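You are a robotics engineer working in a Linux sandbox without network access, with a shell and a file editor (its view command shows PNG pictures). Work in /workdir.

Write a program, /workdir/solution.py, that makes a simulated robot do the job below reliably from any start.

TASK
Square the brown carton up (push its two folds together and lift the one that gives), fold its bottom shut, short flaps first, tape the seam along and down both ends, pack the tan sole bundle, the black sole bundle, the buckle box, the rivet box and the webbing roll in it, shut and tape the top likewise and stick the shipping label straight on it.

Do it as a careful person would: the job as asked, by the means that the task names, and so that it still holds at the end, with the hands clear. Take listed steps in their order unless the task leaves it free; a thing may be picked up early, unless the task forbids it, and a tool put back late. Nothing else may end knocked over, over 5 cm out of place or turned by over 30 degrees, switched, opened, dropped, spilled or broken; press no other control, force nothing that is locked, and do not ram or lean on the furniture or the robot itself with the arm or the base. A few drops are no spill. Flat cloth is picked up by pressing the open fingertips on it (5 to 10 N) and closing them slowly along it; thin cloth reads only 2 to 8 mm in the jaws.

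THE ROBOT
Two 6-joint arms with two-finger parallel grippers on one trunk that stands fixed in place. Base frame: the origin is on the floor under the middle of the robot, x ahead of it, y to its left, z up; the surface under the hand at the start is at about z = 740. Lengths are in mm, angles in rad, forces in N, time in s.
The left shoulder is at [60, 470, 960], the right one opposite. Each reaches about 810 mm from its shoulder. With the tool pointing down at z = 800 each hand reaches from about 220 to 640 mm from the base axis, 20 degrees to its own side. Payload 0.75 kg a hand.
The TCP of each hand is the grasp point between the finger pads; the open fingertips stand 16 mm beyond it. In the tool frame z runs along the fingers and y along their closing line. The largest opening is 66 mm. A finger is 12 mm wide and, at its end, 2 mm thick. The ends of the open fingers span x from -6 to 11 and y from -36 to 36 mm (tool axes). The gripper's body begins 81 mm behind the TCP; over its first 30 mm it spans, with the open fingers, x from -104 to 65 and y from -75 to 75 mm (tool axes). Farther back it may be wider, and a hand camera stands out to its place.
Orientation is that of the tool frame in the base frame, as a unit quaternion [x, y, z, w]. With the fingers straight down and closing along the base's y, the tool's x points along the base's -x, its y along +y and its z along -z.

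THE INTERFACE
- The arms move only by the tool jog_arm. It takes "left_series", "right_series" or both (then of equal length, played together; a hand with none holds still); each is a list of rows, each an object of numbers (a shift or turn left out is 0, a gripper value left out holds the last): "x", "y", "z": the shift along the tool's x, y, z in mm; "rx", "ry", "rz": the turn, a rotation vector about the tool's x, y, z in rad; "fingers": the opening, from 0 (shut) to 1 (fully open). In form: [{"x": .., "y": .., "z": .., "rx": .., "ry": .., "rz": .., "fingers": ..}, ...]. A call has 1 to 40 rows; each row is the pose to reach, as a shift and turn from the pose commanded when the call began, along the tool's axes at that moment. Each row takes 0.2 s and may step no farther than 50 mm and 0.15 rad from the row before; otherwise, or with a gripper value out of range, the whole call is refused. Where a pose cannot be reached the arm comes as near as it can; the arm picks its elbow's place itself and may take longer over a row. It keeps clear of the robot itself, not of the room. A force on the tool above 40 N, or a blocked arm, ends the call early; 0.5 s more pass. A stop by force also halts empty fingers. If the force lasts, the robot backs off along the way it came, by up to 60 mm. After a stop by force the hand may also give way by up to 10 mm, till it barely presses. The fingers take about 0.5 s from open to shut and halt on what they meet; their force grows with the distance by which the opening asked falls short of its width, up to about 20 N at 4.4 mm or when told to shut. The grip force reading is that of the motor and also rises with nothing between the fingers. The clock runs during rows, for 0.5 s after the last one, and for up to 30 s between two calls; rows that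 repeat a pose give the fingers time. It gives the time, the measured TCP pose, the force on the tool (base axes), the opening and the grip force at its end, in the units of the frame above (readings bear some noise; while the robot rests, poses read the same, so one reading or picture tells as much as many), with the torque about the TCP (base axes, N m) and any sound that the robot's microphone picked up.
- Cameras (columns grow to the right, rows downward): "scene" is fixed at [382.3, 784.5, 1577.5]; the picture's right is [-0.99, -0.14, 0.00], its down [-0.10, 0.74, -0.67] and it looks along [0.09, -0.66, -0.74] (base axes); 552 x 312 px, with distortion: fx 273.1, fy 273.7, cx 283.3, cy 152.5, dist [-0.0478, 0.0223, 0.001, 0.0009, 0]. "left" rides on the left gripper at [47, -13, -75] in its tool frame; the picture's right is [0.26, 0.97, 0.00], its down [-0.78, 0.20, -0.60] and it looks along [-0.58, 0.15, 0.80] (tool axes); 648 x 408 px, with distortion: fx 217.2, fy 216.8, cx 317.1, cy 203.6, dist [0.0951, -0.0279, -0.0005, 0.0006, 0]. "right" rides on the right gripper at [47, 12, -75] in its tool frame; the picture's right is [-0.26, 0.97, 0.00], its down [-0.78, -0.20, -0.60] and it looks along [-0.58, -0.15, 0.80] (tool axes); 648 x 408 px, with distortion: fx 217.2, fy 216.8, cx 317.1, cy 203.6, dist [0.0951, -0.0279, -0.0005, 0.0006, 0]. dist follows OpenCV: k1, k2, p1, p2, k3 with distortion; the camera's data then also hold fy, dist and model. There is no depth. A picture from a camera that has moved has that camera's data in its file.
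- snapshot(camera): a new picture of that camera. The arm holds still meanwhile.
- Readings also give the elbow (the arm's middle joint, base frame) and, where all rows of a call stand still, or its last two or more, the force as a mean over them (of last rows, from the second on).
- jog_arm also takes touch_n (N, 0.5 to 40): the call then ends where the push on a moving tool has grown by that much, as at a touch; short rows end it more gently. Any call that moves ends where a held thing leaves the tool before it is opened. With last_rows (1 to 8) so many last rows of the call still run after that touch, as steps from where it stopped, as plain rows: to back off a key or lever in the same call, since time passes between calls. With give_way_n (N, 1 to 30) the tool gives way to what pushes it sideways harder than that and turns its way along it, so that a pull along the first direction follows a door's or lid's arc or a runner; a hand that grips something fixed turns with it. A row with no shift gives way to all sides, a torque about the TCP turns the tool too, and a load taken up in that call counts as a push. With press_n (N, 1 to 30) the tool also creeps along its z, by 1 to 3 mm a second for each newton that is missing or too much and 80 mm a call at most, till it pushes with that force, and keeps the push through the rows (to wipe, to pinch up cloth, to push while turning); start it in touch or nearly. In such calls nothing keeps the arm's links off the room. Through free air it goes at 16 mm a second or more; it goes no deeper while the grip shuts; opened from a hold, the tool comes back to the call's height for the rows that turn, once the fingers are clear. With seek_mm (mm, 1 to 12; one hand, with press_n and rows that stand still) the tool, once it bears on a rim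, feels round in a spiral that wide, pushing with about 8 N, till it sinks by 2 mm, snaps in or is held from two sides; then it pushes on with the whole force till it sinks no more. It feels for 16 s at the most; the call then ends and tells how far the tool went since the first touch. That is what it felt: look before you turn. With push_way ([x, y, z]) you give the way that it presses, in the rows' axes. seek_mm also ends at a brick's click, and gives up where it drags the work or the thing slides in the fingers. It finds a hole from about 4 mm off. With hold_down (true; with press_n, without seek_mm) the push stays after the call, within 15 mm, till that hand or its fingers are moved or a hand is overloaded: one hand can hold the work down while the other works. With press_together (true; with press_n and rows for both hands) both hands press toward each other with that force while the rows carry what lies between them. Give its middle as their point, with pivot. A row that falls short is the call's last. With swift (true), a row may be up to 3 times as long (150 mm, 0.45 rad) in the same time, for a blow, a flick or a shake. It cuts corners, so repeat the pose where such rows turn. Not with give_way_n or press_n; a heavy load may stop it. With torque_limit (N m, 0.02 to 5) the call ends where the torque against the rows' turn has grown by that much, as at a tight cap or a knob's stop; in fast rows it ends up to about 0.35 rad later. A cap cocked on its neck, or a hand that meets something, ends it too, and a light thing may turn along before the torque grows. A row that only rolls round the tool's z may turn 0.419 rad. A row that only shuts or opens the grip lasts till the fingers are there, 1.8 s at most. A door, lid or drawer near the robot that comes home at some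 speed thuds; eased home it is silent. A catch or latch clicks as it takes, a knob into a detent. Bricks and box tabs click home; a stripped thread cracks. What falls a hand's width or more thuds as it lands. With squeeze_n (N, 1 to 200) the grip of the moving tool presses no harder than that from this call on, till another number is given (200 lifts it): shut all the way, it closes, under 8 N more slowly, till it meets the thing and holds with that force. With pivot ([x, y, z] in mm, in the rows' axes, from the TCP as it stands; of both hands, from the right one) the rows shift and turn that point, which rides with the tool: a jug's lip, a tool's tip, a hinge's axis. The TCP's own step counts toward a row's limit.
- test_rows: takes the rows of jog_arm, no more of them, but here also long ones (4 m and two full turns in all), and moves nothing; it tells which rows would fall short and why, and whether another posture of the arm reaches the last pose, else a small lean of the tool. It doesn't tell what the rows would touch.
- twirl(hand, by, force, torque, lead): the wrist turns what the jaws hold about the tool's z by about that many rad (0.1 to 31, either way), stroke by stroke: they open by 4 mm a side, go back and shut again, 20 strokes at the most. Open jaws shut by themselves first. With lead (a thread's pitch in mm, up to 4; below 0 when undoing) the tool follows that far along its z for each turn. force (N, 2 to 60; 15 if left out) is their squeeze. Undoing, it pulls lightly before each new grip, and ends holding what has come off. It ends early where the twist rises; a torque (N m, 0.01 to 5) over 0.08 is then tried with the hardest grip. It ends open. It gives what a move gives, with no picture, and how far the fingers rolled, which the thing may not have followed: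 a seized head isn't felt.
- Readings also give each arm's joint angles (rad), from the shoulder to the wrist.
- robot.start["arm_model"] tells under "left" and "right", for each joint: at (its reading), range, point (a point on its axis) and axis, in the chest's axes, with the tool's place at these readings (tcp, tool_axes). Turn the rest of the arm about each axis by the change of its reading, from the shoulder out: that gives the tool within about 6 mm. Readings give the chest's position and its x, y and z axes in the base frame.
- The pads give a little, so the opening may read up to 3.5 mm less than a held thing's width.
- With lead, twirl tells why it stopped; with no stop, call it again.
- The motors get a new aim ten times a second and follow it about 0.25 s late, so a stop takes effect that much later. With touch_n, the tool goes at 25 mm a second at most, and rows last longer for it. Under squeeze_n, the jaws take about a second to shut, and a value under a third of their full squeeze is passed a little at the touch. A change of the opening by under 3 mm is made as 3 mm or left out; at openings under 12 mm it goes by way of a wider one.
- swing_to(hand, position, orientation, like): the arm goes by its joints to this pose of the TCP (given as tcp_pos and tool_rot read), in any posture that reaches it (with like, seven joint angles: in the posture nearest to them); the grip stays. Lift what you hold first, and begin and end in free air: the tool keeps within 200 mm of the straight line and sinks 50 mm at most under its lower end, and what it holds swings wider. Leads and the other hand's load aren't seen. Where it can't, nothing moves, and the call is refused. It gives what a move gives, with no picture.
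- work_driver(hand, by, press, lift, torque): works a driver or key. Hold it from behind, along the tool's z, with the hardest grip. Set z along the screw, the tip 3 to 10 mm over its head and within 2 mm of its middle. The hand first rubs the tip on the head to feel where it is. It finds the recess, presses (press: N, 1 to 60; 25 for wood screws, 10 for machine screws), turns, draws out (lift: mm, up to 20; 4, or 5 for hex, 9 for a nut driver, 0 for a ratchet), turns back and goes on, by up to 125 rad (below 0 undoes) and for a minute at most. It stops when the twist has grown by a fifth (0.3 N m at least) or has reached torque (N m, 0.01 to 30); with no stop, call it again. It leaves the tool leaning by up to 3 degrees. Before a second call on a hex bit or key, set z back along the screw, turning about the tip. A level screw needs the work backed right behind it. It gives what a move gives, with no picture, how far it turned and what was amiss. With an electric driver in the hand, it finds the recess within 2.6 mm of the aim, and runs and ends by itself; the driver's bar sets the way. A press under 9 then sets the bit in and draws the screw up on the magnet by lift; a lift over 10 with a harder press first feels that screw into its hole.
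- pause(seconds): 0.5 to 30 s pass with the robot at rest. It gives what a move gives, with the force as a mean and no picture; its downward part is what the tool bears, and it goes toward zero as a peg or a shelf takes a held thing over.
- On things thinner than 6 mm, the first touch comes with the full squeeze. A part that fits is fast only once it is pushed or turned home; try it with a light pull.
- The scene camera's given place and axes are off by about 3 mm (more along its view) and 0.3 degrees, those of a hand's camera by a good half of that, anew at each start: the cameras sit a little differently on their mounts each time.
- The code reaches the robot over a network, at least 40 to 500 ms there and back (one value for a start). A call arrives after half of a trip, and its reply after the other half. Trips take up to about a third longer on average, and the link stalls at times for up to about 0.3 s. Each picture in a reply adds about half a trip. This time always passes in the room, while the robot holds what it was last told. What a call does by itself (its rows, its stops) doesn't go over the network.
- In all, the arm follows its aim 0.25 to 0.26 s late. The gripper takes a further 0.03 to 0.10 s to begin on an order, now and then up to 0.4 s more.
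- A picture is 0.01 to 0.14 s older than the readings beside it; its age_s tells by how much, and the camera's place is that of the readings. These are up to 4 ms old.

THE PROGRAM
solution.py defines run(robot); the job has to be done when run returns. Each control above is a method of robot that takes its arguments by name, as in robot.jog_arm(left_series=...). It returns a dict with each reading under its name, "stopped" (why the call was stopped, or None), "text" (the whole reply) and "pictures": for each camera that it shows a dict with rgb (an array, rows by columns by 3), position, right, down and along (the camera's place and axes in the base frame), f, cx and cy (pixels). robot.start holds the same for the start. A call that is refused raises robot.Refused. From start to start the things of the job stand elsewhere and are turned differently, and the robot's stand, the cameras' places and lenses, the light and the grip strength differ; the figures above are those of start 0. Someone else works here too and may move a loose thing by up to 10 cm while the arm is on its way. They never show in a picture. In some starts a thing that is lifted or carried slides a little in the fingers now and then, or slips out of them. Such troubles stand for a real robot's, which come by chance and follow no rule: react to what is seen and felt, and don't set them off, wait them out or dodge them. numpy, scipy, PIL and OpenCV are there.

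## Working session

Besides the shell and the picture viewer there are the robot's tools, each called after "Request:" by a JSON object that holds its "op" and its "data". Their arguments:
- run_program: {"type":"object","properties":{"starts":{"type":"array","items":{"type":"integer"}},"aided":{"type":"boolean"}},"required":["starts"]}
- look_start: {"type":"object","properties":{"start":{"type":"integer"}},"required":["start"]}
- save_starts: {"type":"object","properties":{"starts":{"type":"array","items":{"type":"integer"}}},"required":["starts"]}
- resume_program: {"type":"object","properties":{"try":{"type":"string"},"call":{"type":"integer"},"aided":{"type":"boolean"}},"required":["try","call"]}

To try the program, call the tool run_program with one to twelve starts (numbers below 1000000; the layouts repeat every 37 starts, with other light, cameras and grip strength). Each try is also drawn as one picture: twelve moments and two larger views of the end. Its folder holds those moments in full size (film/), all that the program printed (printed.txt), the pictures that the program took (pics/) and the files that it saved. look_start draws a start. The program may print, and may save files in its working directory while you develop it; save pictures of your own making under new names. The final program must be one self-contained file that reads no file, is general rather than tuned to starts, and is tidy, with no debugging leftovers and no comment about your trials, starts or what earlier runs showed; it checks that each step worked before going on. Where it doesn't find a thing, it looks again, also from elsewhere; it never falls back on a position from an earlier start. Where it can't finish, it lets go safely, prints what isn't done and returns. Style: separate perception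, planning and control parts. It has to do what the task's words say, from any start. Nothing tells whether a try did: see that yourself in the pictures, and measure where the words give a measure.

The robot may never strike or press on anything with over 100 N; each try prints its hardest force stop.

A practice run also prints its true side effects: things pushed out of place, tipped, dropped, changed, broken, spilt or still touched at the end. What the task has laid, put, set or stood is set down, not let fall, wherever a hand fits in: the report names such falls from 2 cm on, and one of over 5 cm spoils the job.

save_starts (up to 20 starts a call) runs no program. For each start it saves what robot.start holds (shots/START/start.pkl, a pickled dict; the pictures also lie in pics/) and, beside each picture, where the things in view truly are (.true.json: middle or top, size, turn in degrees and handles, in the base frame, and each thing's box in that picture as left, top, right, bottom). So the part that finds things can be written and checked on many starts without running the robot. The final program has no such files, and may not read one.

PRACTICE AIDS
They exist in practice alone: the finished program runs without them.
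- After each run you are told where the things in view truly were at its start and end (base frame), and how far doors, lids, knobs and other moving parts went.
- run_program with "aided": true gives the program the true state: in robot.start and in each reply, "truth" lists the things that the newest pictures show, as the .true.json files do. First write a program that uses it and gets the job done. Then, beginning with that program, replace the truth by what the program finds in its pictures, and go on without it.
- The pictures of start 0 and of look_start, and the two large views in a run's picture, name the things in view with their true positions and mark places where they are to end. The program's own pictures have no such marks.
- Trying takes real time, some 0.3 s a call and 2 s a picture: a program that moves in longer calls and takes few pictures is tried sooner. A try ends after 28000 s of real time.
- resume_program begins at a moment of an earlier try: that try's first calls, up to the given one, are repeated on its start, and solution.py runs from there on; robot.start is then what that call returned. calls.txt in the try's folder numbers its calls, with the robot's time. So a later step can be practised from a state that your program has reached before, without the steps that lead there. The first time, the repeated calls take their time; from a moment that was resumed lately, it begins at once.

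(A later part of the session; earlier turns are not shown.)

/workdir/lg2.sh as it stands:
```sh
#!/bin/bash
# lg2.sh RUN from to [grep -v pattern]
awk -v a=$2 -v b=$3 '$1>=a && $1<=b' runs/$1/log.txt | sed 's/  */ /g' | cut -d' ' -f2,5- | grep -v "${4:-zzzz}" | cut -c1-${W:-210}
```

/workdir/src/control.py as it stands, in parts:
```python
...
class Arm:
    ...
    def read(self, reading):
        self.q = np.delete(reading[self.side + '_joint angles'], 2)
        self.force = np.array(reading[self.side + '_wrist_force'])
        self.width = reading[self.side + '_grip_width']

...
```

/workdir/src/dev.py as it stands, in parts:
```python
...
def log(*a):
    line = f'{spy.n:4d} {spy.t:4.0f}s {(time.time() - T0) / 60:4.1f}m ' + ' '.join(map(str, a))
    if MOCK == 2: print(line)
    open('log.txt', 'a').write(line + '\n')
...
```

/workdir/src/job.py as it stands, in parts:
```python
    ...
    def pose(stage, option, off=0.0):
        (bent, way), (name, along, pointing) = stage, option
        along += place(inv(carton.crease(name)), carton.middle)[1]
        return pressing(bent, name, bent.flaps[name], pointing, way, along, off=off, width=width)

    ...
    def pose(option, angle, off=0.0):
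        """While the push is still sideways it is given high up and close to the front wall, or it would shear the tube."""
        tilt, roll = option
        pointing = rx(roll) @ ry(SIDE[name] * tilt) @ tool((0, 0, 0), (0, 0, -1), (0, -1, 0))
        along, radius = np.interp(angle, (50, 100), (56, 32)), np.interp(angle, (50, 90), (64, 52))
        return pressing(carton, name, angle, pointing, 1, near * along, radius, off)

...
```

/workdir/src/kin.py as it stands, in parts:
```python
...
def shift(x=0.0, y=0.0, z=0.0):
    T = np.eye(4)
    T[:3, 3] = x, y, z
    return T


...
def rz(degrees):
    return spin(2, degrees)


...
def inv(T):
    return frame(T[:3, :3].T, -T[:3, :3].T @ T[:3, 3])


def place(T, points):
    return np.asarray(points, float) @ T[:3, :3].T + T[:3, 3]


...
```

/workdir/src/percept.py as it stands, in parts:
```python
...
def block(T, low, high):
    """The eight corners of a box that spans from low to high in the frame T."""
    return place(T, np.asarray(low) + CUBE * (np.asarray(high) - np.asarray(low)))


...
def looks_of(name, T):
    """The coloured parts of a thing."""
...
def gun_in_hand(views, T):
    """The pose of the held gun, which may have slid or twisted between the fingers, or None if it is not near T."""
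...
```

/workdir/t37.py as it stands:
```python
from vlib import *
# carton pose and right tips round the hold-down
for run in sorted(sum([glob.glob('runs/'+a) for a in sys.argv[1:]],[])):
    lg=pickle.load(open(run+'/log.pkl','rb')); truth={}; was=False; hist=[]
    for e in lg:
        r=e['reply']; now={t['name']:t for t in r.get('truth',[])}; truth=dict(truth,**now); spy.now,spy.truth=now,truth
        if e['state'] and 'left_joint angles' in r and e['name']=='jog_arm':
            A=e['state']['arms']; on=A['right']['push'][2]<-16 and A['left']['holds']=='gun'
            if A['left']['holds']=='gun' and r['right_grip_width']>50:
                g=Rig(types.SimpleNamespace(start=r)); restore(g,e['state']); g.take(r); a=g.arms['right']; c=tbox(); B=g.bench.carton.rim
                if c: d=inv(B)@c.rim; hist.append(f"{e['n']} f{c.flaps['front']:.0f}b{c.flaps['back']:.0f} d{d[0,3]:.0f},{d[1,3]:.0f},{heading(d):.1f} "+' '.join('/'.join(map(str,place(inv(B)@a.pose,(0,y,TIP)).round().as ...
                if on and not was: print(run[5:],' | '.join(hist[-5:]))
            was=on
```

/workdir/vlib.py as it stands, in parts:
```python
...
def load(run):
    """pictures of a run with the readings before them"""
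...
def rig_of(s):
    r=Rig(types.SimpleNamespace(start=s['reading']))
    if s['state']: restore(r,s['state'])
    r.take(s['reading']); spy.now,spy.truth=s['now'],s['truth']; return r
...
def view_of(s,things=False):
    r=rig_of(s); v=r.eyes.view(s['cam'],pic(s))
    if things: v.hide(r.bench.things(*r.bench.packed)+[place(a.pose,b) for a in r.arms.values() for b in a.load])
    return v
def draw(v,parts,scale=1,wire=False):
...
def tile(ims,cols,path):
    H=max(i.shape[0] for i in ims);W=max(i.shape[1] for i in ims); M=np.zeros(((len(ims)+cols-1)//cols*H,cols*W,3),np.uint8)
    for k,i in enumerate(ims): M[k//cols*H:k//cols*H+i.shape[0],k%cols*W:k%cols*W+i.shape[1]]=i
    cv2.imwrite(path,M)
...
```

View /workdir/runs/090_start245/film.png

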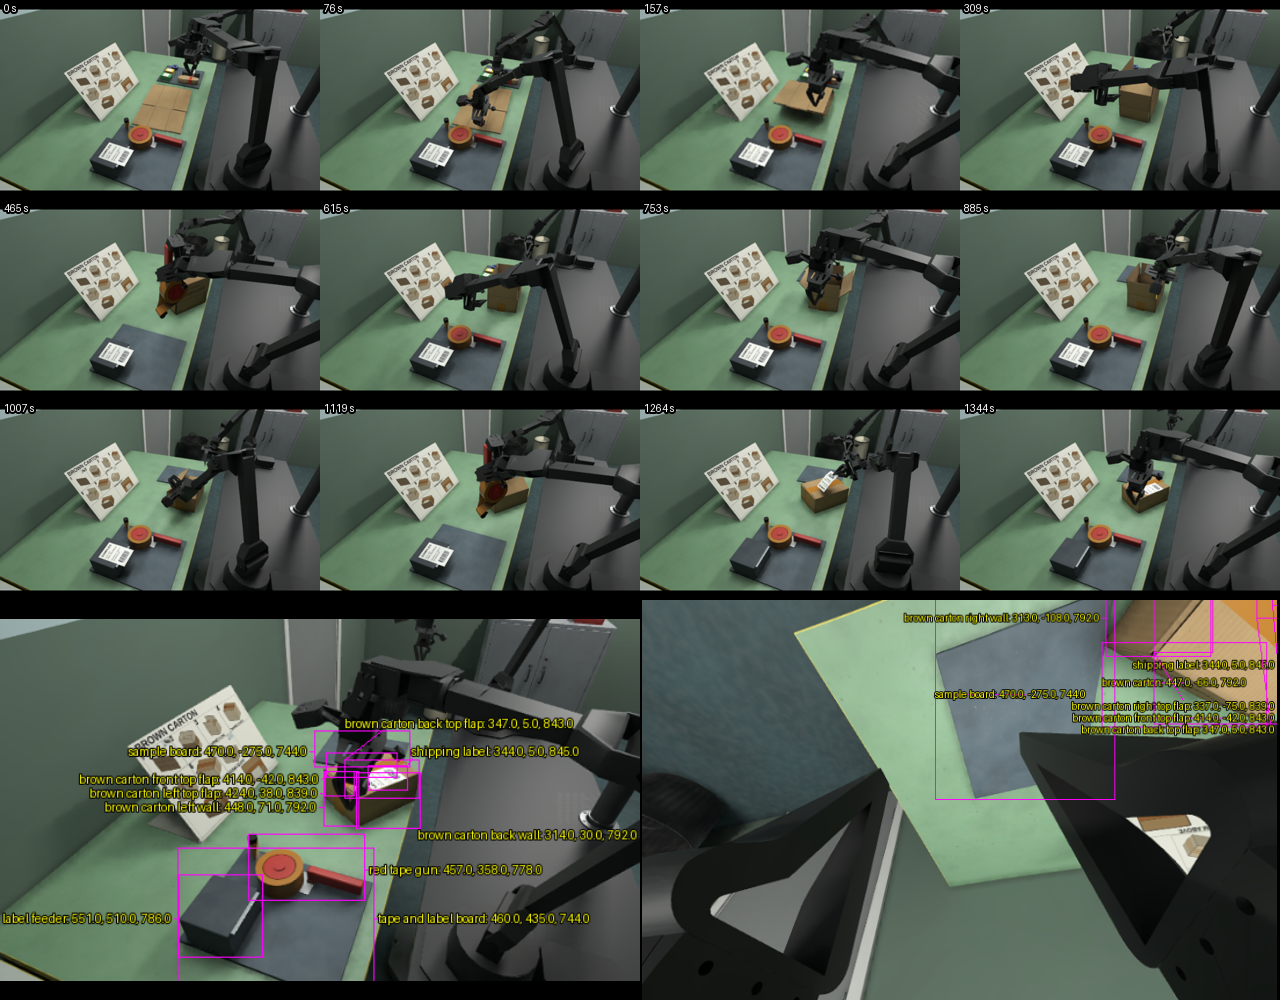

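```bash
cd /workdir; python t37.py '090_*' | awk -F'|' '{split($1,a," "); print a[1], "|", $3, "|", $5}' | cut -c1-140
```

```text
090_start240 |  257 f50b50 d1,3,-1.0 48/25/76 90/-26/76  |  261 f90b90 d1,1,-1.1 44/19/4 96/-22/4
090_start240 |  637 f50b50 d1,2,-0.8 48/26/77 90/-25/77  |  641 f90b90 d1,2,-0.8 44/24/3 96/-16/3
090_start241 |  252 f50b50 d-4,1,-0.6 47/26/75 89/-24/75  |  256 f90b90 d-4,-2,-0.6 45/25/4 93/-20/5
090_start241 |  644 f50b50 d-3,1,-1.1 48/25/76 90/-26/76  |  648 f90b90 d-3,1,-1.0 44/21/4 97/-19/5
090_start242 |  263 f51b51 d-2,2,-0.4 47/24/73 89/-27/73  |  267 f90b90 d-2,-2,-0.2 43/20/4 95/-20/5
090_start242 |  647 f51b51 d-1,2,-0.4 47/26/76 89/-24/76  |  651 f90b90 d-1,2,-0.5 45/21/3 97/-19/4
090_start244 |  251 f50b50 d3,4,-0.7 46/25/76 88/-26/76  |  255 f90b90 d5,-1,0.0 45/22/3 98/-18/4
090_start244 |  638 f50b50 d3,3,-0.4 47/25/73 90/-26/73  |  642 f90b90 d3,3,-0.5 43/23/3 96/-17/3
090_start245 |  262 f50b48 d1,1,-0.6 47/26/74 90/-25/74  |  266 f90b90 d6,-8,2.7 42/19/4 95/-21/4
090_start245 |  638 f50b50 d-0,0,-0.8 46/25/75 89/-25/75  |  642 f90b90 d0,-0,-0.6 43/22/2 95/-18/3
090_start246 |  254 f50b50 d1,4,0.1 46/26/72 89/-25/72  |  258 f90b90 d1,1,0.0 42/20/4 94/-21/5
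090_start246 |  644 f50b50 d0,3,0.1 47/22/74 89/-29/73  |  648 f90b90 d0,3,0.1 43/20/2 96/-20/3
090_start247 |  249 f51b51 d2,-4,-1.2 46/25/73 89/-25/73  |  253 f90b90 d3,-7,-0.8 42/21/3 94/-19/3
090_start247 |  681 f51b50 d2,-4,-1.2 47/25/74 90/-25/75  |  685 f90b90 d2,-4,-1.1 43/22/2 95/-18/3
090_start247 |  750 f90b90 d1,-4,-0.9 45/24/72 88/-27/71  |  754 f90b90 d2,-4,-0.9 41/18/2 93/-23/2
090_start248 |  247 f50b50 d-2,-0,-0.5 47/25/75 90/-25/74  |  251 f90b90 d-2,-3,-0.6 45/21/5 97/-19/5
090_start248 |  604 f50b50 d-0,0,-0.2 47/26/74 90/-25/74  |  608 f90b90 d-1,0,-0.2 47/25/4 95/-20/4
090_start249 |  256 f50b50 d1,-1,-0.6 47/25/75 90/-26/75  |  260 f90b90 d1,-4,-0.7 43/21/2 96/-19/2
090_start249 |  634 f50b50 d2,-0,-0.6 46/25/71 88/-26/70  |  638 f90b90 d1,-1,-0.7 41/22/2 94/-18/2
090_start250 |  255 f50b50 d1,1,-0.2 47/26/74 89/-25/74  |  259 f90b90 d1,-3,-0.2 44/25/4 92/-20/4
090_start250 |  655 f50b50 d1,0,-0.2 48/25/76 90/-26/76  |  659 f90b90 d1,0,-0.2 44/21/2 96/-19/3
090_start265 |  287 f50b50 d3,2,-1.0 47/25/76 89/-25/76  |  291 f90b90 d3,-2,-1.0 44/18/2 97/-22/2
090_start265 |  657 f50b50 d3,2,-1.2 47/27/77 90/-23/77  |  661 f90b90 d3,2,-1.2 42/18/2 94/-22/2
090_start265 |  730 f90b90 d4,2,-0.9 45/26/70 87/-24/69  |  734 f90b90 d4,2,-0.9 41/17/1 94/-23/2
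090_start268 |  250 f51b51 d-3,2,-1.2 45/25/74 88/-25/74  |  254 f90b90 d-3,-1,-1.2 45/26/3 94/-19/4
090_start268 |  635 f51b51 d-3,2,-0.9 47/25/76 90/-26/76  |  639 f90b90 d-4,2,-1.0 45/27/2 93/-18/2
```

```bash
cd /workdir; for r in 247 265; do n=$(grep "SHUT" runs/090_start$r/log.txt | sed -n 2p | awk '{print $1}'); W=150 ./lg2.sh 090_start$r $((n-12)) $((n+46)) 'share\|refine\|turn 20\|grip\|done' | grep -v "heard: rip$" | sed 's/ sh90.*//; s/\. / /g; s/\.\]/]/g'; done
```

```text
673 INHAND gun [-1 0 1] tilt 85 w 21.7
676 gun [ 7 -0 13] TRUE 0 -3
678 gun [6 0 9] TRUE -0 -3
685 SHUT U 385,-18 h48.9
691 roller [-127 0 -42] lean 0 lag[-2 0 1] F[-6 -7 -3] w21.7 TRUE [-128 -6 -35] lean -1 U 389,-19 h47.9
692 roller [-117 -3 -41] lean -1 lag[ 8 -3 2] F[-10 -7 -4] w21.9 TRUE [-126 -9 -35] lean 1 U 389,-19 h47.9
693 roller [-113 -5 -15] lean -1 lag[12 -5 5] F[-7 -1 -8] w22.1 TRUE [-127 -10 -10] lean 2 U 389,-19 h47.9
694 roller [-92 -12 10] lean -2 lag[ 34 -12 8] F[ 0 -1 -7] w21.7 TRUE [-95 -18 16] lean -2 U 389,-19 h47.9
695 roller [-103 -3 20] lean 3 lag[ 9 -3 2] F[-5 -7 -4] w21.7 TRUE [-106 -9 26] lean 3 U 389,-19 h47.9
696 roller [-97 0 22] lean 5 lag[-1 0 3] F[-4 -7 -4] w21.7 TRUE [-102 -5 27] lean 5 U 389,-19 h47.9
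697 roller [-97 5 10] lean 5 lag[-1 5 -5] F[-1 -1 0] w21.7 TRUE [-99 -2 15] lean 5 U 389,-19 h47.9
698 roller [-75 5 9] lean 6 lag[-5 5 -6] F[-4 -5 -1] w21.7 TRUE [-79 -2 15] lean 6 U 389,-19 h47.9
704 !! heard: rip, snap, rip, rip
704 roller [93 5 9] lean 34 lag[ 3 5 -6] F[-2 4 -1] w21.7 TRUE [93 3 14] lean 33 U 389,-19 h47.8
705 roller [113 6 7] lean 58 lag[ 5 6 -7] F[-0 5 -3] w21.7 TRUE [116 4 11] lean 58 U 389,-19 h47.8
706 roller [121 5 5] lean 72 lag[ 1 5 -6] F[-2 4 -3] w21.7 TRUE [124 4 8] lean 72 U 389,-19 h47.8
707 roller [134 -2 -3] lean 77 lag[ 0 -2 9] F[-3 5 -2] w21.7 TRUE [138 0 -0] lean 76 U 389,-19 h47.8
708 roller [124 -1 -7] lean 77 lag[-1 -1 5] F[ 4 -5 -6] w21.7 TRUE [128 1 -3] lean 77 U 389,-19 h47.8
709 roller [121 3 -11] lean 76 lag[-4 3 1] F[10 -3 -6] w21.7 TRUE [127 2 -13] lean 74 U 389,-19 h47.8
710 roller [120 3 -31] lean 76 lag[-5 3 5] F[ 5 4 -1] w21.7 TRUE [127 1 -34] lean 74 U 388,-19 h47.9
711 roller [119 3 -39] lean 76 lag[-6 3 4] F[ 6 4 -1] w21.7 TRUE [128 1 -43] lean 73 U 388,-19 h47.8
712 roller [116 -1 -37] lean 50 lag[-10 -1 5] F[ 5 -5 -7] w21.9 TRUE [127 0 -39] lean 47 U 388,-20 h47.7
713 !! heard: snap
713 roller [117 -2 -37] lean 43 lag[-9 -2 7] F[ 6 -5 -6] w22.0 TRUE [128 -0 -38] lean 39 U 388,-20 h47.7
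714 roller [157 -2 -33] lean 42 lag[-1 -2 10] F[-3 4 -4] w22.0 TRUE [169 2 -32] lean 38 U 388,-20 h47.7
716 > put_back left
731 SEEN U 383,-19 h48.6 sh89 f88 l90 b91 r90 (0.85) TRUE U 388,-20 h47.7
731 tape 0.8 0.8 0.5 0.6 0.7 0.6 -0.0 0.4 0.7 0.7 0.7 0.7 0.7 0.3 0.3
731 tape 0.8 0.8 0.5 0.6 0.7 0.6 -0.0 0.4 0.7 0.7 0.7 0.7 0.7 0.3 0.3
731 > pick_up left gun
650 INHAND gun [1 1 0] tilt 87 w 21.8
653 gun [ 6 0 -5] TRUE 1 -5
661 SHUT U 386,-14 h50.7
662 INHAND gun [5 3 4] tilt 92 w 21.8
667 roller [-129 -1 -42] lean 0 lag[-3 -1 1] F[-7 -6 -4] w21.8 TRUE [-129 -7 -47] lean -0 U 387,-10 h49.5
668 roller [-105 -10 -40] lean -1 lag[ 21 -10 3] F[-9 -7 -4] w23.5 TRUE [-125 -15 -50] lean 5 U 387,-10 h49.5
669 roller [-101 -10 -17] lean -2 lag[ 24 -10 3] F[-5 -0 -8] w23.8 TRUE [-127 -16 -28] lean 6 U 387,-10 h49.5
670 roller [-101 -10 6] lean -2 lag[ 24 -10 4] F[-2 0 -7] w23.8 TRUE [-125 -15 -4] lean 6 U 387,-10 h49.5
671 roller [-106 -5 23] lean 4 lag[ 6 -5 5] F[-7 -7 -2] w21.8 TRUE [-112 -8 14] lean 5 U 387,-10 h49.5
672 roller [-97 -2 24] lean 5 lag[-1 -2 5] F[-5 -6 -3] w21.8 TRUE [-99 -5 14] lean 5 U 387,-10 h49.5
673 !! heard: snap, rip
673 roller [-99 -3 24] lean 6 lag[-3 -3 9] F[-1 0 6] w21.8 TRUE [-98 -6 16] lean 5 U 387,-10 h49.5
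674 roller [-81 -0 24] lean 6 lag[-11 -0 9] F[-4 -3 6] w21.8 TRUE [-79 -3 15] lean 5 U 387,-10 h49.5
680 !! heard: rip, rip, rip, rip
680 roller [89 -0 17] lean 35 lag[-1 -0 2] F[-1 3 3] w22.4 TRUE [76 3 14] lean 37 U 387,-10 h49.5
681 roller [112 1 8] lean 59 lag[ 4 1 -6] F[-4 4 -1] w22.4 TRUE [96 5 14] lean 62 U 387,-10 h49.5
682 roller [130 -1 9] lean 72 lag[10 -1 -2] F[-2 3 -2] w21.8 TRUE [122 7 5] lean 72 U 387,-10 h49.5
683 roller [140 -4 -6] lean 76 lag[ 7 -4 6] F[-2 4 -2] w21.8 TRUE [132 5 -12] lean 75 U 387,-10 h49.5
684 roller [134 -3 -10] lean 77 lag[ 9 -3 2] F[ 5 -5 -7] w21.8 TRUE [126 6 -16] lean 75 U 387,-10 h49.5
685 roller [115 2 -14] lean 76 lag[-10 2 -2] F[ 6 -3 -6] w25.5 TRUE [129 10 -52] lean 63 U 387,-10 h49.5
686 roller [114 2 -34] lean 76 lag[-11 2 2] F[ 3 3 -2] w25.5 TRUE [130 10 -74] lean 62 U 387,-10 h49.5
687 roller [114 2 -38] lean 76 lag[-11 2 2] F[ 3 3 -1] w25.5 TRUE [130 10 -78] lean 62 U 387,-10 h49.5
688 !! heard: snap
688 roller [107 -1 -32] lean 51 lag[-19 -1 8] F[ 2 -6 -6] w25.5 TRUE [135 9 -60] lean 38 U 387,-10 h49.5
689 roller [105 -5 -32] lean 43 lag[-11 -5 9] F[ 4 -5 -4] w25.5 TRUE [138 6 -55] lean 30 U 387,-10 h49.5
690 roller [106 -7 -29] lean 38 lag[-10 -7 13] F[ 5 -5 -3] w25.5 TRUE [140 5 -50] lean 25 U 387,-10 h49.5
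691 roller [106 -6 -28] lean 33 lag[-11 -6 14] F[ 4 -2 -2] w25.5 TRUE [141 7 -45] lean 20 U 387,-10 h49.5
692 roller [108 -6 -29] lean 28 lag[-9 -6 13] F[ 4 -4 -2] w25.5 TRUE [145 6 -43] lean 15 U 387,-10 h49.5
693 INHAND gun [10 7 2] tilt 89 w 23.5
693 roller [158 -2 -33] lean 27 lag[ 1 -2 9] F[-1 4 -4] w23.5 TRUE [177 6 -45] lean 19 U 387,-10 h49.5
695 > put_back left
698 INHAND gun [ 1 -4 5] tilt 10 w 21.8
```

```bash
cd /workdir && sed -n '/^def boxes_of/,/^def patch/p;/^def search_gun/,/^def search_label/p;/^def refine/,/^class Eyes/p' src/percept.py; grep -h "   gun " runs/090_*/log.txt | sed 's/.*gun //; s/\.//g; s/  */ /g' | tr '\n' ';'
```

```text
def boxes_of(name, T):
    """Boxes round one of the goods, the label or the gun.

    The frame of the first two lies under their middle, x along their length.  The gun's lies in the middle of its
    roller, x towards its nose, y towards the roll, z along the axles."""
    if name == 'gun':
        return [block(T, (-160, 27, -29), (-54, 95, 29)), block(T, (-141, 8, -29), (-73, 114, 29)),
                block(T, (-54, -14, -29), (12, 45, 29)), block(T, (-296, 21, -17), (-160, 45, 17))]
    length, width, height = (*LABEL_SIZE, 0.1) if name == 'label' else GOODS[name]
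    return [block(T, (-length / 2, -width / 2, 0), (length / 2, width / 2, height))]


def looks_of(name, T):
    """The coloured parts of a thing."""
    if name in BOARD_SIZES:
        return [('board', [board_solid(name, T)])]
    if name == 'flat':
        return [('board', [place(T @ shift(y=WIDTH / 2), plate) for plate in FLAT.values()])]
    if name == 'edge':
        return [('table', [block(T, (0, -500, -0.1), (12, 500, 0))])]
    if name == 'gun':
        return [('red', [disc(T @ shift(-107, 60, 25), 35.7)]), ('red', [block(T, (-293, 23, -16.5), (-166, 43, 16.5))])]
    if name == 'label':
        return [('white', boxes_of(name, T))]
    colour, middle, (length, width), height = MARKS[name]
    if length == width:
        return [(colour, [disc(T @ shift(z=z), width / 2) for z in (2, height)])]
    return [(colour, [block(T @ shift(*middle), (-length / 2, -width / 2, 1), (length / 2, width / 2, height))])]


def moved_by(T, change):
    """A pose shifted and turned on the table."""
    return shift(*change[:2]) @ T @ rz(change[2])


def patch(middle, half, cell):
def search_gun(views, middle):
    """The gun's rough pose, from its round hub and its long handle, or None."""
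    grid = patch(middle, 330, 4.0)
    hub, score = best_rectangle(evidence(views, 'red', GUN_Z + 25, grid), (62, 62), True, 14, (0, 30, 60), grid)
    votes = evidence(views, 'red', GUN_Z + 14, grid)

    def handle(yaw):
        T = level(*hub[:2], yaw, GUN_Z) @ shift(107, -60)
        return votes[within(np.r_[place(T, (-230, 33, 0))[:2], yaw], (120, 20), grid)].mean(), T

    filled, T = max((handle(yaw) for yaw in range(-180, 180, 3)), key=lambda found: found[0])
    return T if min(score, filled) > 0.2 else None


def search_label(views, board):
def refine(views, name, T, reaches=(10, 6, 3, 3)):
    """The pose of one of the goods, the gun or the label near a guess, or None if it is not there."""
    for lit in (views, [view.brightened() for view in views]):
        change, tally = fit(lit, lambda change: looks_of(name, moved_by(T, change)), np.zeros(3), vec(8, 8, 6), reaches)
        looked, agreed = tally.sum(axis=(0, 1))
        if agreed >= max(6, 0.3 * looked):
            return moved_by(T, change)
    return None


def gun_in_hand(views, T):
    """The pose of the held gun, which may have slid or twisted between the fingers, or None if it is not near T."""
    def slid(start, p):
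        return T @ shift(start[0] + p[0] - 175, 0, p[1]) @ ry(start[1] + p[2]) @ shift(175)

    def model(start, p):
        gun = slid(start, p)
        roll = [block(gun @ shift(-107, 60) @ rz(turn), (-53.5, -9.4, -24), (53.5, 9.4, 24)) for turn in range(0, 180, 20)]
        return [('orange', roll), looks_of('gun', gun)[1]]

    fits = [(start, *fit(views, partial(model, start), np.zeros(3), vec(5, 3, 5), (16, 10, 6, 3, 3)))
            for start in product((0, 12, -12, 24, 36), (0, 7, -7))]
    start, p, tally = max(fits, key=lambda found: found[2][..., 1].sum())
    looked, agreed = tally.sum(axis=(0, 1))
    return slid(start, p) if agreed >= max(10, 0.27 * looked) else None


def search_things(views, names, bench, middle):
    """The poses of those of the named things that show within reach of a place."""
    views = [view.without(bench.carton.solids()) for view in views]
    found = search_goods(views, names, middle, bench.things(*names))
    if 'gun' in names:
        found['gun'] = search_gun(views, middle)
    if 'label' in names:
        found['label'] = search_label(views, bench.boards['left'])
    found = {name: refine(views, name, bench.grounded(name, T)) for name, T in found.items() if T is not None}
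    return {name: T for name, T in found.items() if T is not None}


class Eyes:
[-0 -0 5] TRUE -4 4;[ 1 -0 4] TRUE -2 2;[ 0 -0 3] TRUE 0 -1;[2 0 5] TRUE 1 2;[ 4 -0 -9] TRUE -0 -11;[ 3 0 -8] TRUE 0 -13;[ 4 0 -5] TRUE 1 -6;[2 0 1] TRUE 0 3;[4 0 2] TRUE -1 3;[2 0 0] TRUE -1 -0;[-1 0 4] TRUE -2 0;[-0 -0 -4] TRUE -3 -3;[ 1 0 -7] TRUE -0 -6;[ 6 -0 10] TRUE 0 -3;[7 0 7] TRUE 0 -3;[ 7 -0 13] TRUE 0 -3;[6 0 9] TRUE -0 -3;[6 0 8] TRUE -1 -3;[5 0 5] TRUE -2 -3;[2 0 3] TRUE -0 -0;[ 0 -0 2] TRUE -1 1;[6 0 4] TRUE -0 2;[3 0 3] TRUE -1 0;[ 5 0 -12] TRUE -1 -13;[ 4 0 -15] TRUE -1 -12;[ 4 -0 4] TRUE -2 1;[ 12 0 -14] TRUE 8 -12;[ 12 0 -15] TRUE 9 -12;[ 6 0 -5] TRUE 1 -5;[ 5 -0 -13] TRUE 0 -11;[ 5 0 -12] TRUE 1 -11;[7 0 4] TRUE -0 0;[7 0 7] TRUE -1 2;
```

```bash
cd /workdir && cat > t42.py <<'E'
from vlib import *
ims=[]
for run in sorted(glob.glob('runs/07[6-9]*')+glob.glob('runs/08*')+glob.glob('runs/09*')):
    try: S=load(run[5:])
    except Exception as e: continue
    for s in S:
        if s['cam']=='left' and s['state'] and s['state']['arms']['left'].get('holds')=='gun':
            try: r=rig_of(s); v=view_of(s)
            except Exception as e: continue
            a=r.arms['left']; T=a.pose@a.held; t=s['truth'].get('red tape gun'); c,h=place(inv(T),t['centre']),place(inv(T),t['handles'][0])
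            G=gun_in_hand([v],T); print(run,s['n'],'red tape gun' in s['now'],None if G is None else (inv(T)@G)[:3,3].round(),f'TRUE {c[0] + 141:.0f} {c[2] + (c[2] - h[2]) * 141 / 93:.0f}')
            G=T if G is None else G
            roll = [block(G @ shift(-107, 60) @ rz(turn), (-53.5, -9.4, -24), (53.5, 9.4, 24)) for turn in range(0, 180, 20)]
            ims.append(draw(v,[('o',roll)]+looks_of('gun',G)))
tile(ims[-4:],2,'v/a.png')
E
python t42.py | tail -20
```

```text
runs/077_start0 369 True None TRUE -1 -58
runs/077_start0 435 True None TRUE -3 -66
runs/077_start0 512 True [ -1.   0. -42.] TRUE -3 -60
runs/077_start0 580 True [  3.   0. -27.] TRUE -2 -62
runs/077_start0 658 True [  7.   0. -36.] TRUE 3 -51
runs/077_start0 727 True [  3.   0. -31.] TRUE -1 -61
runs/077_start14 277 True [-1.  0. -9.] TRUE -3 -4
runs/077_start14 793 True None TRUE -1 -6
runs/077_start18 287 True None TRUE -5 -16
runs/077_start18 352 True None TRUE -4 -9
runs/086_start232 843 True None TRUE 27 -85
runs/086_start232 848 True None TRUE 27 -83
runs/087_start233 256 True [ 2. -0.  1.] TRUE -1 -4
runs/087_start233 369 True [3. 0. 3.] TRUE -0 0
```

View /workdir/v/a.png

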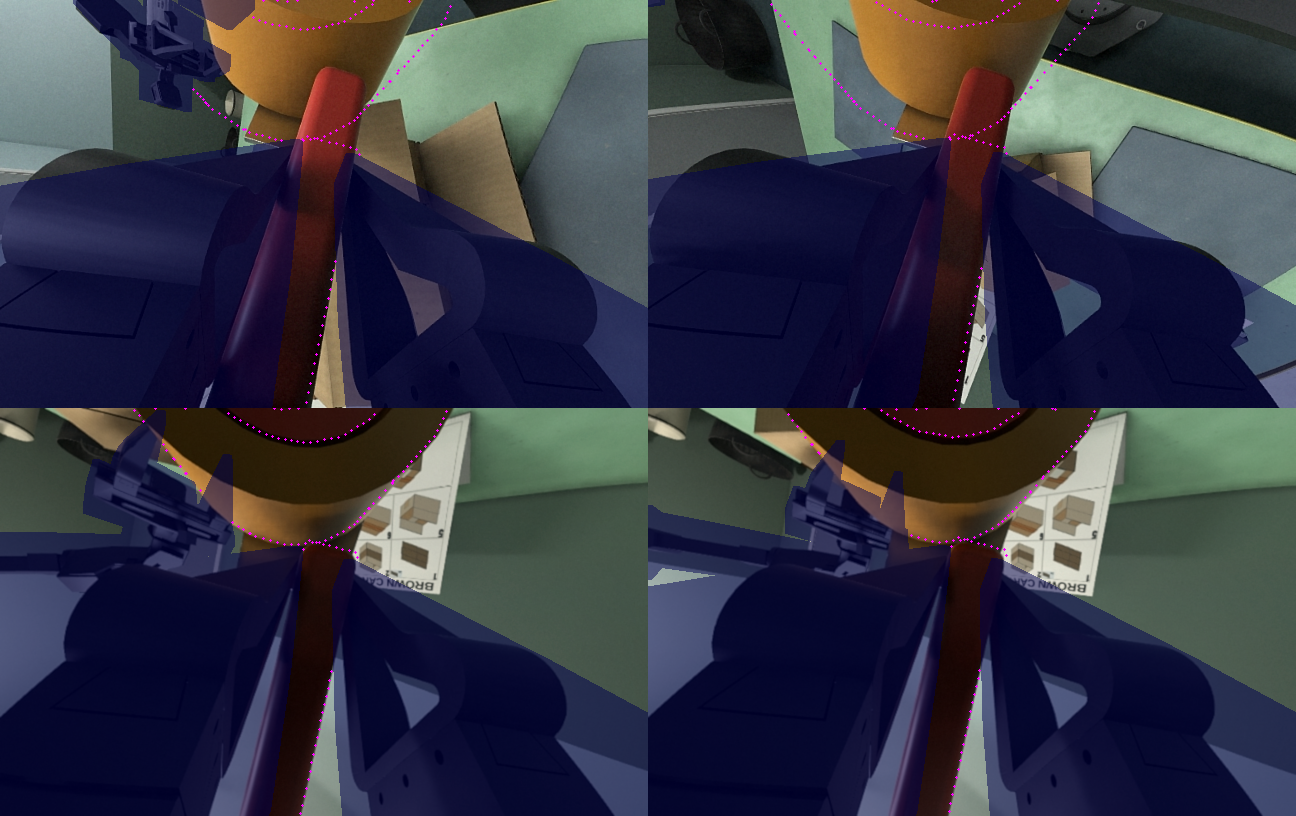

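```bash
cd /workdir && python - <<'E'
import glob,re
for f in sorted(glob.glob('runs/090_*/log.txt')):
    L=open(f).read().split('\n'); out=[]
    for i,l in enumerate(L):
        if '> put_in' in l:
            j=i
            while 'done' not in L[j]: j+=1
            ms=[re.search(r'MOVED (\w+).*?\[ *(\S+) +(\S+) +(\S+)\] \[(.*?)\]',x) for x in L[i:j]]; ms=[m for m in ms if m]
            g=[re.search(r'lag\[.* (\S+)\] F\[.* (\S+)\]',x.replace('[ ','[')) for x in L[i:j] if ' grip r' in x]
            out.append((ms[0][1][:3]+' '+'/'.join(m[4].rstrip('.') for m in ms) if ms else '-')+f' (lag{g[0][1]})' if g and g[0] else '?')
    print(f[9:-8],' | '.join(out))
E
sed -n '/^GOODS/,/^def boxes_of/p' src/percept.py | head -14; W=200 ./lg2.sh 090_start241 425 440 share
```

```text
start240 tan -5/-4 (lag-1) | bla -4 (lag-3) | buc -10 (lag2) | riv -10 (lag0) | web -9 (lag1)
start241 tan -7/-2 (lag-1) | bla -6 (lag-2) | buc -18 (lag3) | riv -16 (lag-2) | web -10 (lag-2)
start242 tan -8/0 (lag-2) | bla -8 (lag-2) | buc -16 (lag3) | riv -16 (lag-1) | web -7 (lag-1)
start244 tan -10 (lag-1) | bla -4 (lag-2) | buc -11 (lag3) | riv -9 (lag-2) | web -8 (lag-1)
start245 tan -6/-4 (lag1) | bla -5 (lag-2) | buc -12 (lag2) | riv -18 (lag7) | web -4 (lag-3)
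start246 tan -4/-3 (lag-1) | bla -7 (lag-2) | buc -12 (lag2) | riv -16 (lag0) | web -9 (lag1)
start247 tan -7 (lag0) | bla -9 (lag1) | buc -10 (lag0) | riv -16 (lag1) | web -6 (lag2)
start248 tan -10 (lag0) | bla -5 (lag-1) | buc -14 (lag1) | riv -12 (lag0) | web -8 (lag-3)
start249 tan -7 (lag-3) | bla -7 (lag0) | buc -12 (lag-1) | riv -12 (lag0) | web -11 (lag2)
start250 tan -10 (lag-1) | bla -9 (lag-2) | buc -11 (lag2) | riv -14 (lag-2) | web -8 (lag-2)
start265 tan -5 (lag-3) | bla -7 (lag-3) | buc -12 (lag3) | riv -13 (lag-3) | web -5 (lag-3)
start268 tan -10 (lag0) | bla -9 (lag1) | buc -13 (lag-1) | riv -16 (lag0) | web -8 (lag2)
GOODS = {'tan sole bundle': (142, 54, 38), 'black sole bundle': (129, 49, 38), 'buckle box': (75, 48, 36),
         'rivet box': (60, 42, 32), 'webbing roll': (54, 54, 25)}
BOARD_Z, GUN_Z, LABEL_Z = 749.0, 778.0, 824.0
LABEL_SIZE = (114.0, 76.0)
BELONGS = {'left': ['gun', 'label'], 'right': list(GOODS)}

# What marks each thing out: colour, middle, size on the table and height.  A sole's band lies towards its heel.
MARKS = {'buckle box': ('green', (0, 0), (75, 48), 36), 'rivet box': ('yellow', (0, 0), (60, 42), 32),
         'webbing roll': ('blue', (0, 0), (54, 54), 25), 'tan sole bundle': ('red', (-17, 0), (22, 47), 38),
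         'black sole bundle': ('white', (-15, 0), (22, 43), 38)}


def boxes_of(name, T):
427 grip r tip[ 467 -322 770] lag[ 0 -1 -2] F[2 1 6] w47
428 INHAND buckle box [ 4. -4. -3.] tilt 0 w 47.1
428 done U 376,-50 h90.5 sh91 f-44 l-0 b-42 r0
428 > put_in
437 MOVED buckle box [ 0. 1. -18.] [414.0, -43.0, 762.0] -88.0 0
437 grip r tip[406 -42 779] lag[3 1 3] F[3 2 5] w61
438 done U 378,-48 h91.4 sh91 f-44 l-0 b-42 r0
439 in buckle box True ([414.0, -43.0, 762.0], 0)
439 == 9 packing the rivet box
440 > pick_up right rivet box
```

```bash
cd /workdir && diff -r src keep/src_090 && echo same; wc src/*.py; cat b.sh; cat exp.py
```

```text
same
   249   1401  12414 src/control.py
   208   1893  14596 src/dev.py
    94    376   5382 src/dev0.py
   134    918   8542 src/dev_old.py
   863   4706  40081 src/job.py
   201    877   6185 src/kin.py
   803   5340  41332 src/percept.py
   600   4633  31908 src/plan.py
  3152  20144 160440 total
#!/bin/bash
# build dev solution: parts + dev + stdin
cd /workdir; cat > exp.py; cat src/kin.py $(ls src/percept.py src/plan.py 2>/dev/null) src/control.py $(ls src/job.py 2>/dev/null) src/dev.py exp.py > solution.py
AID=False
```

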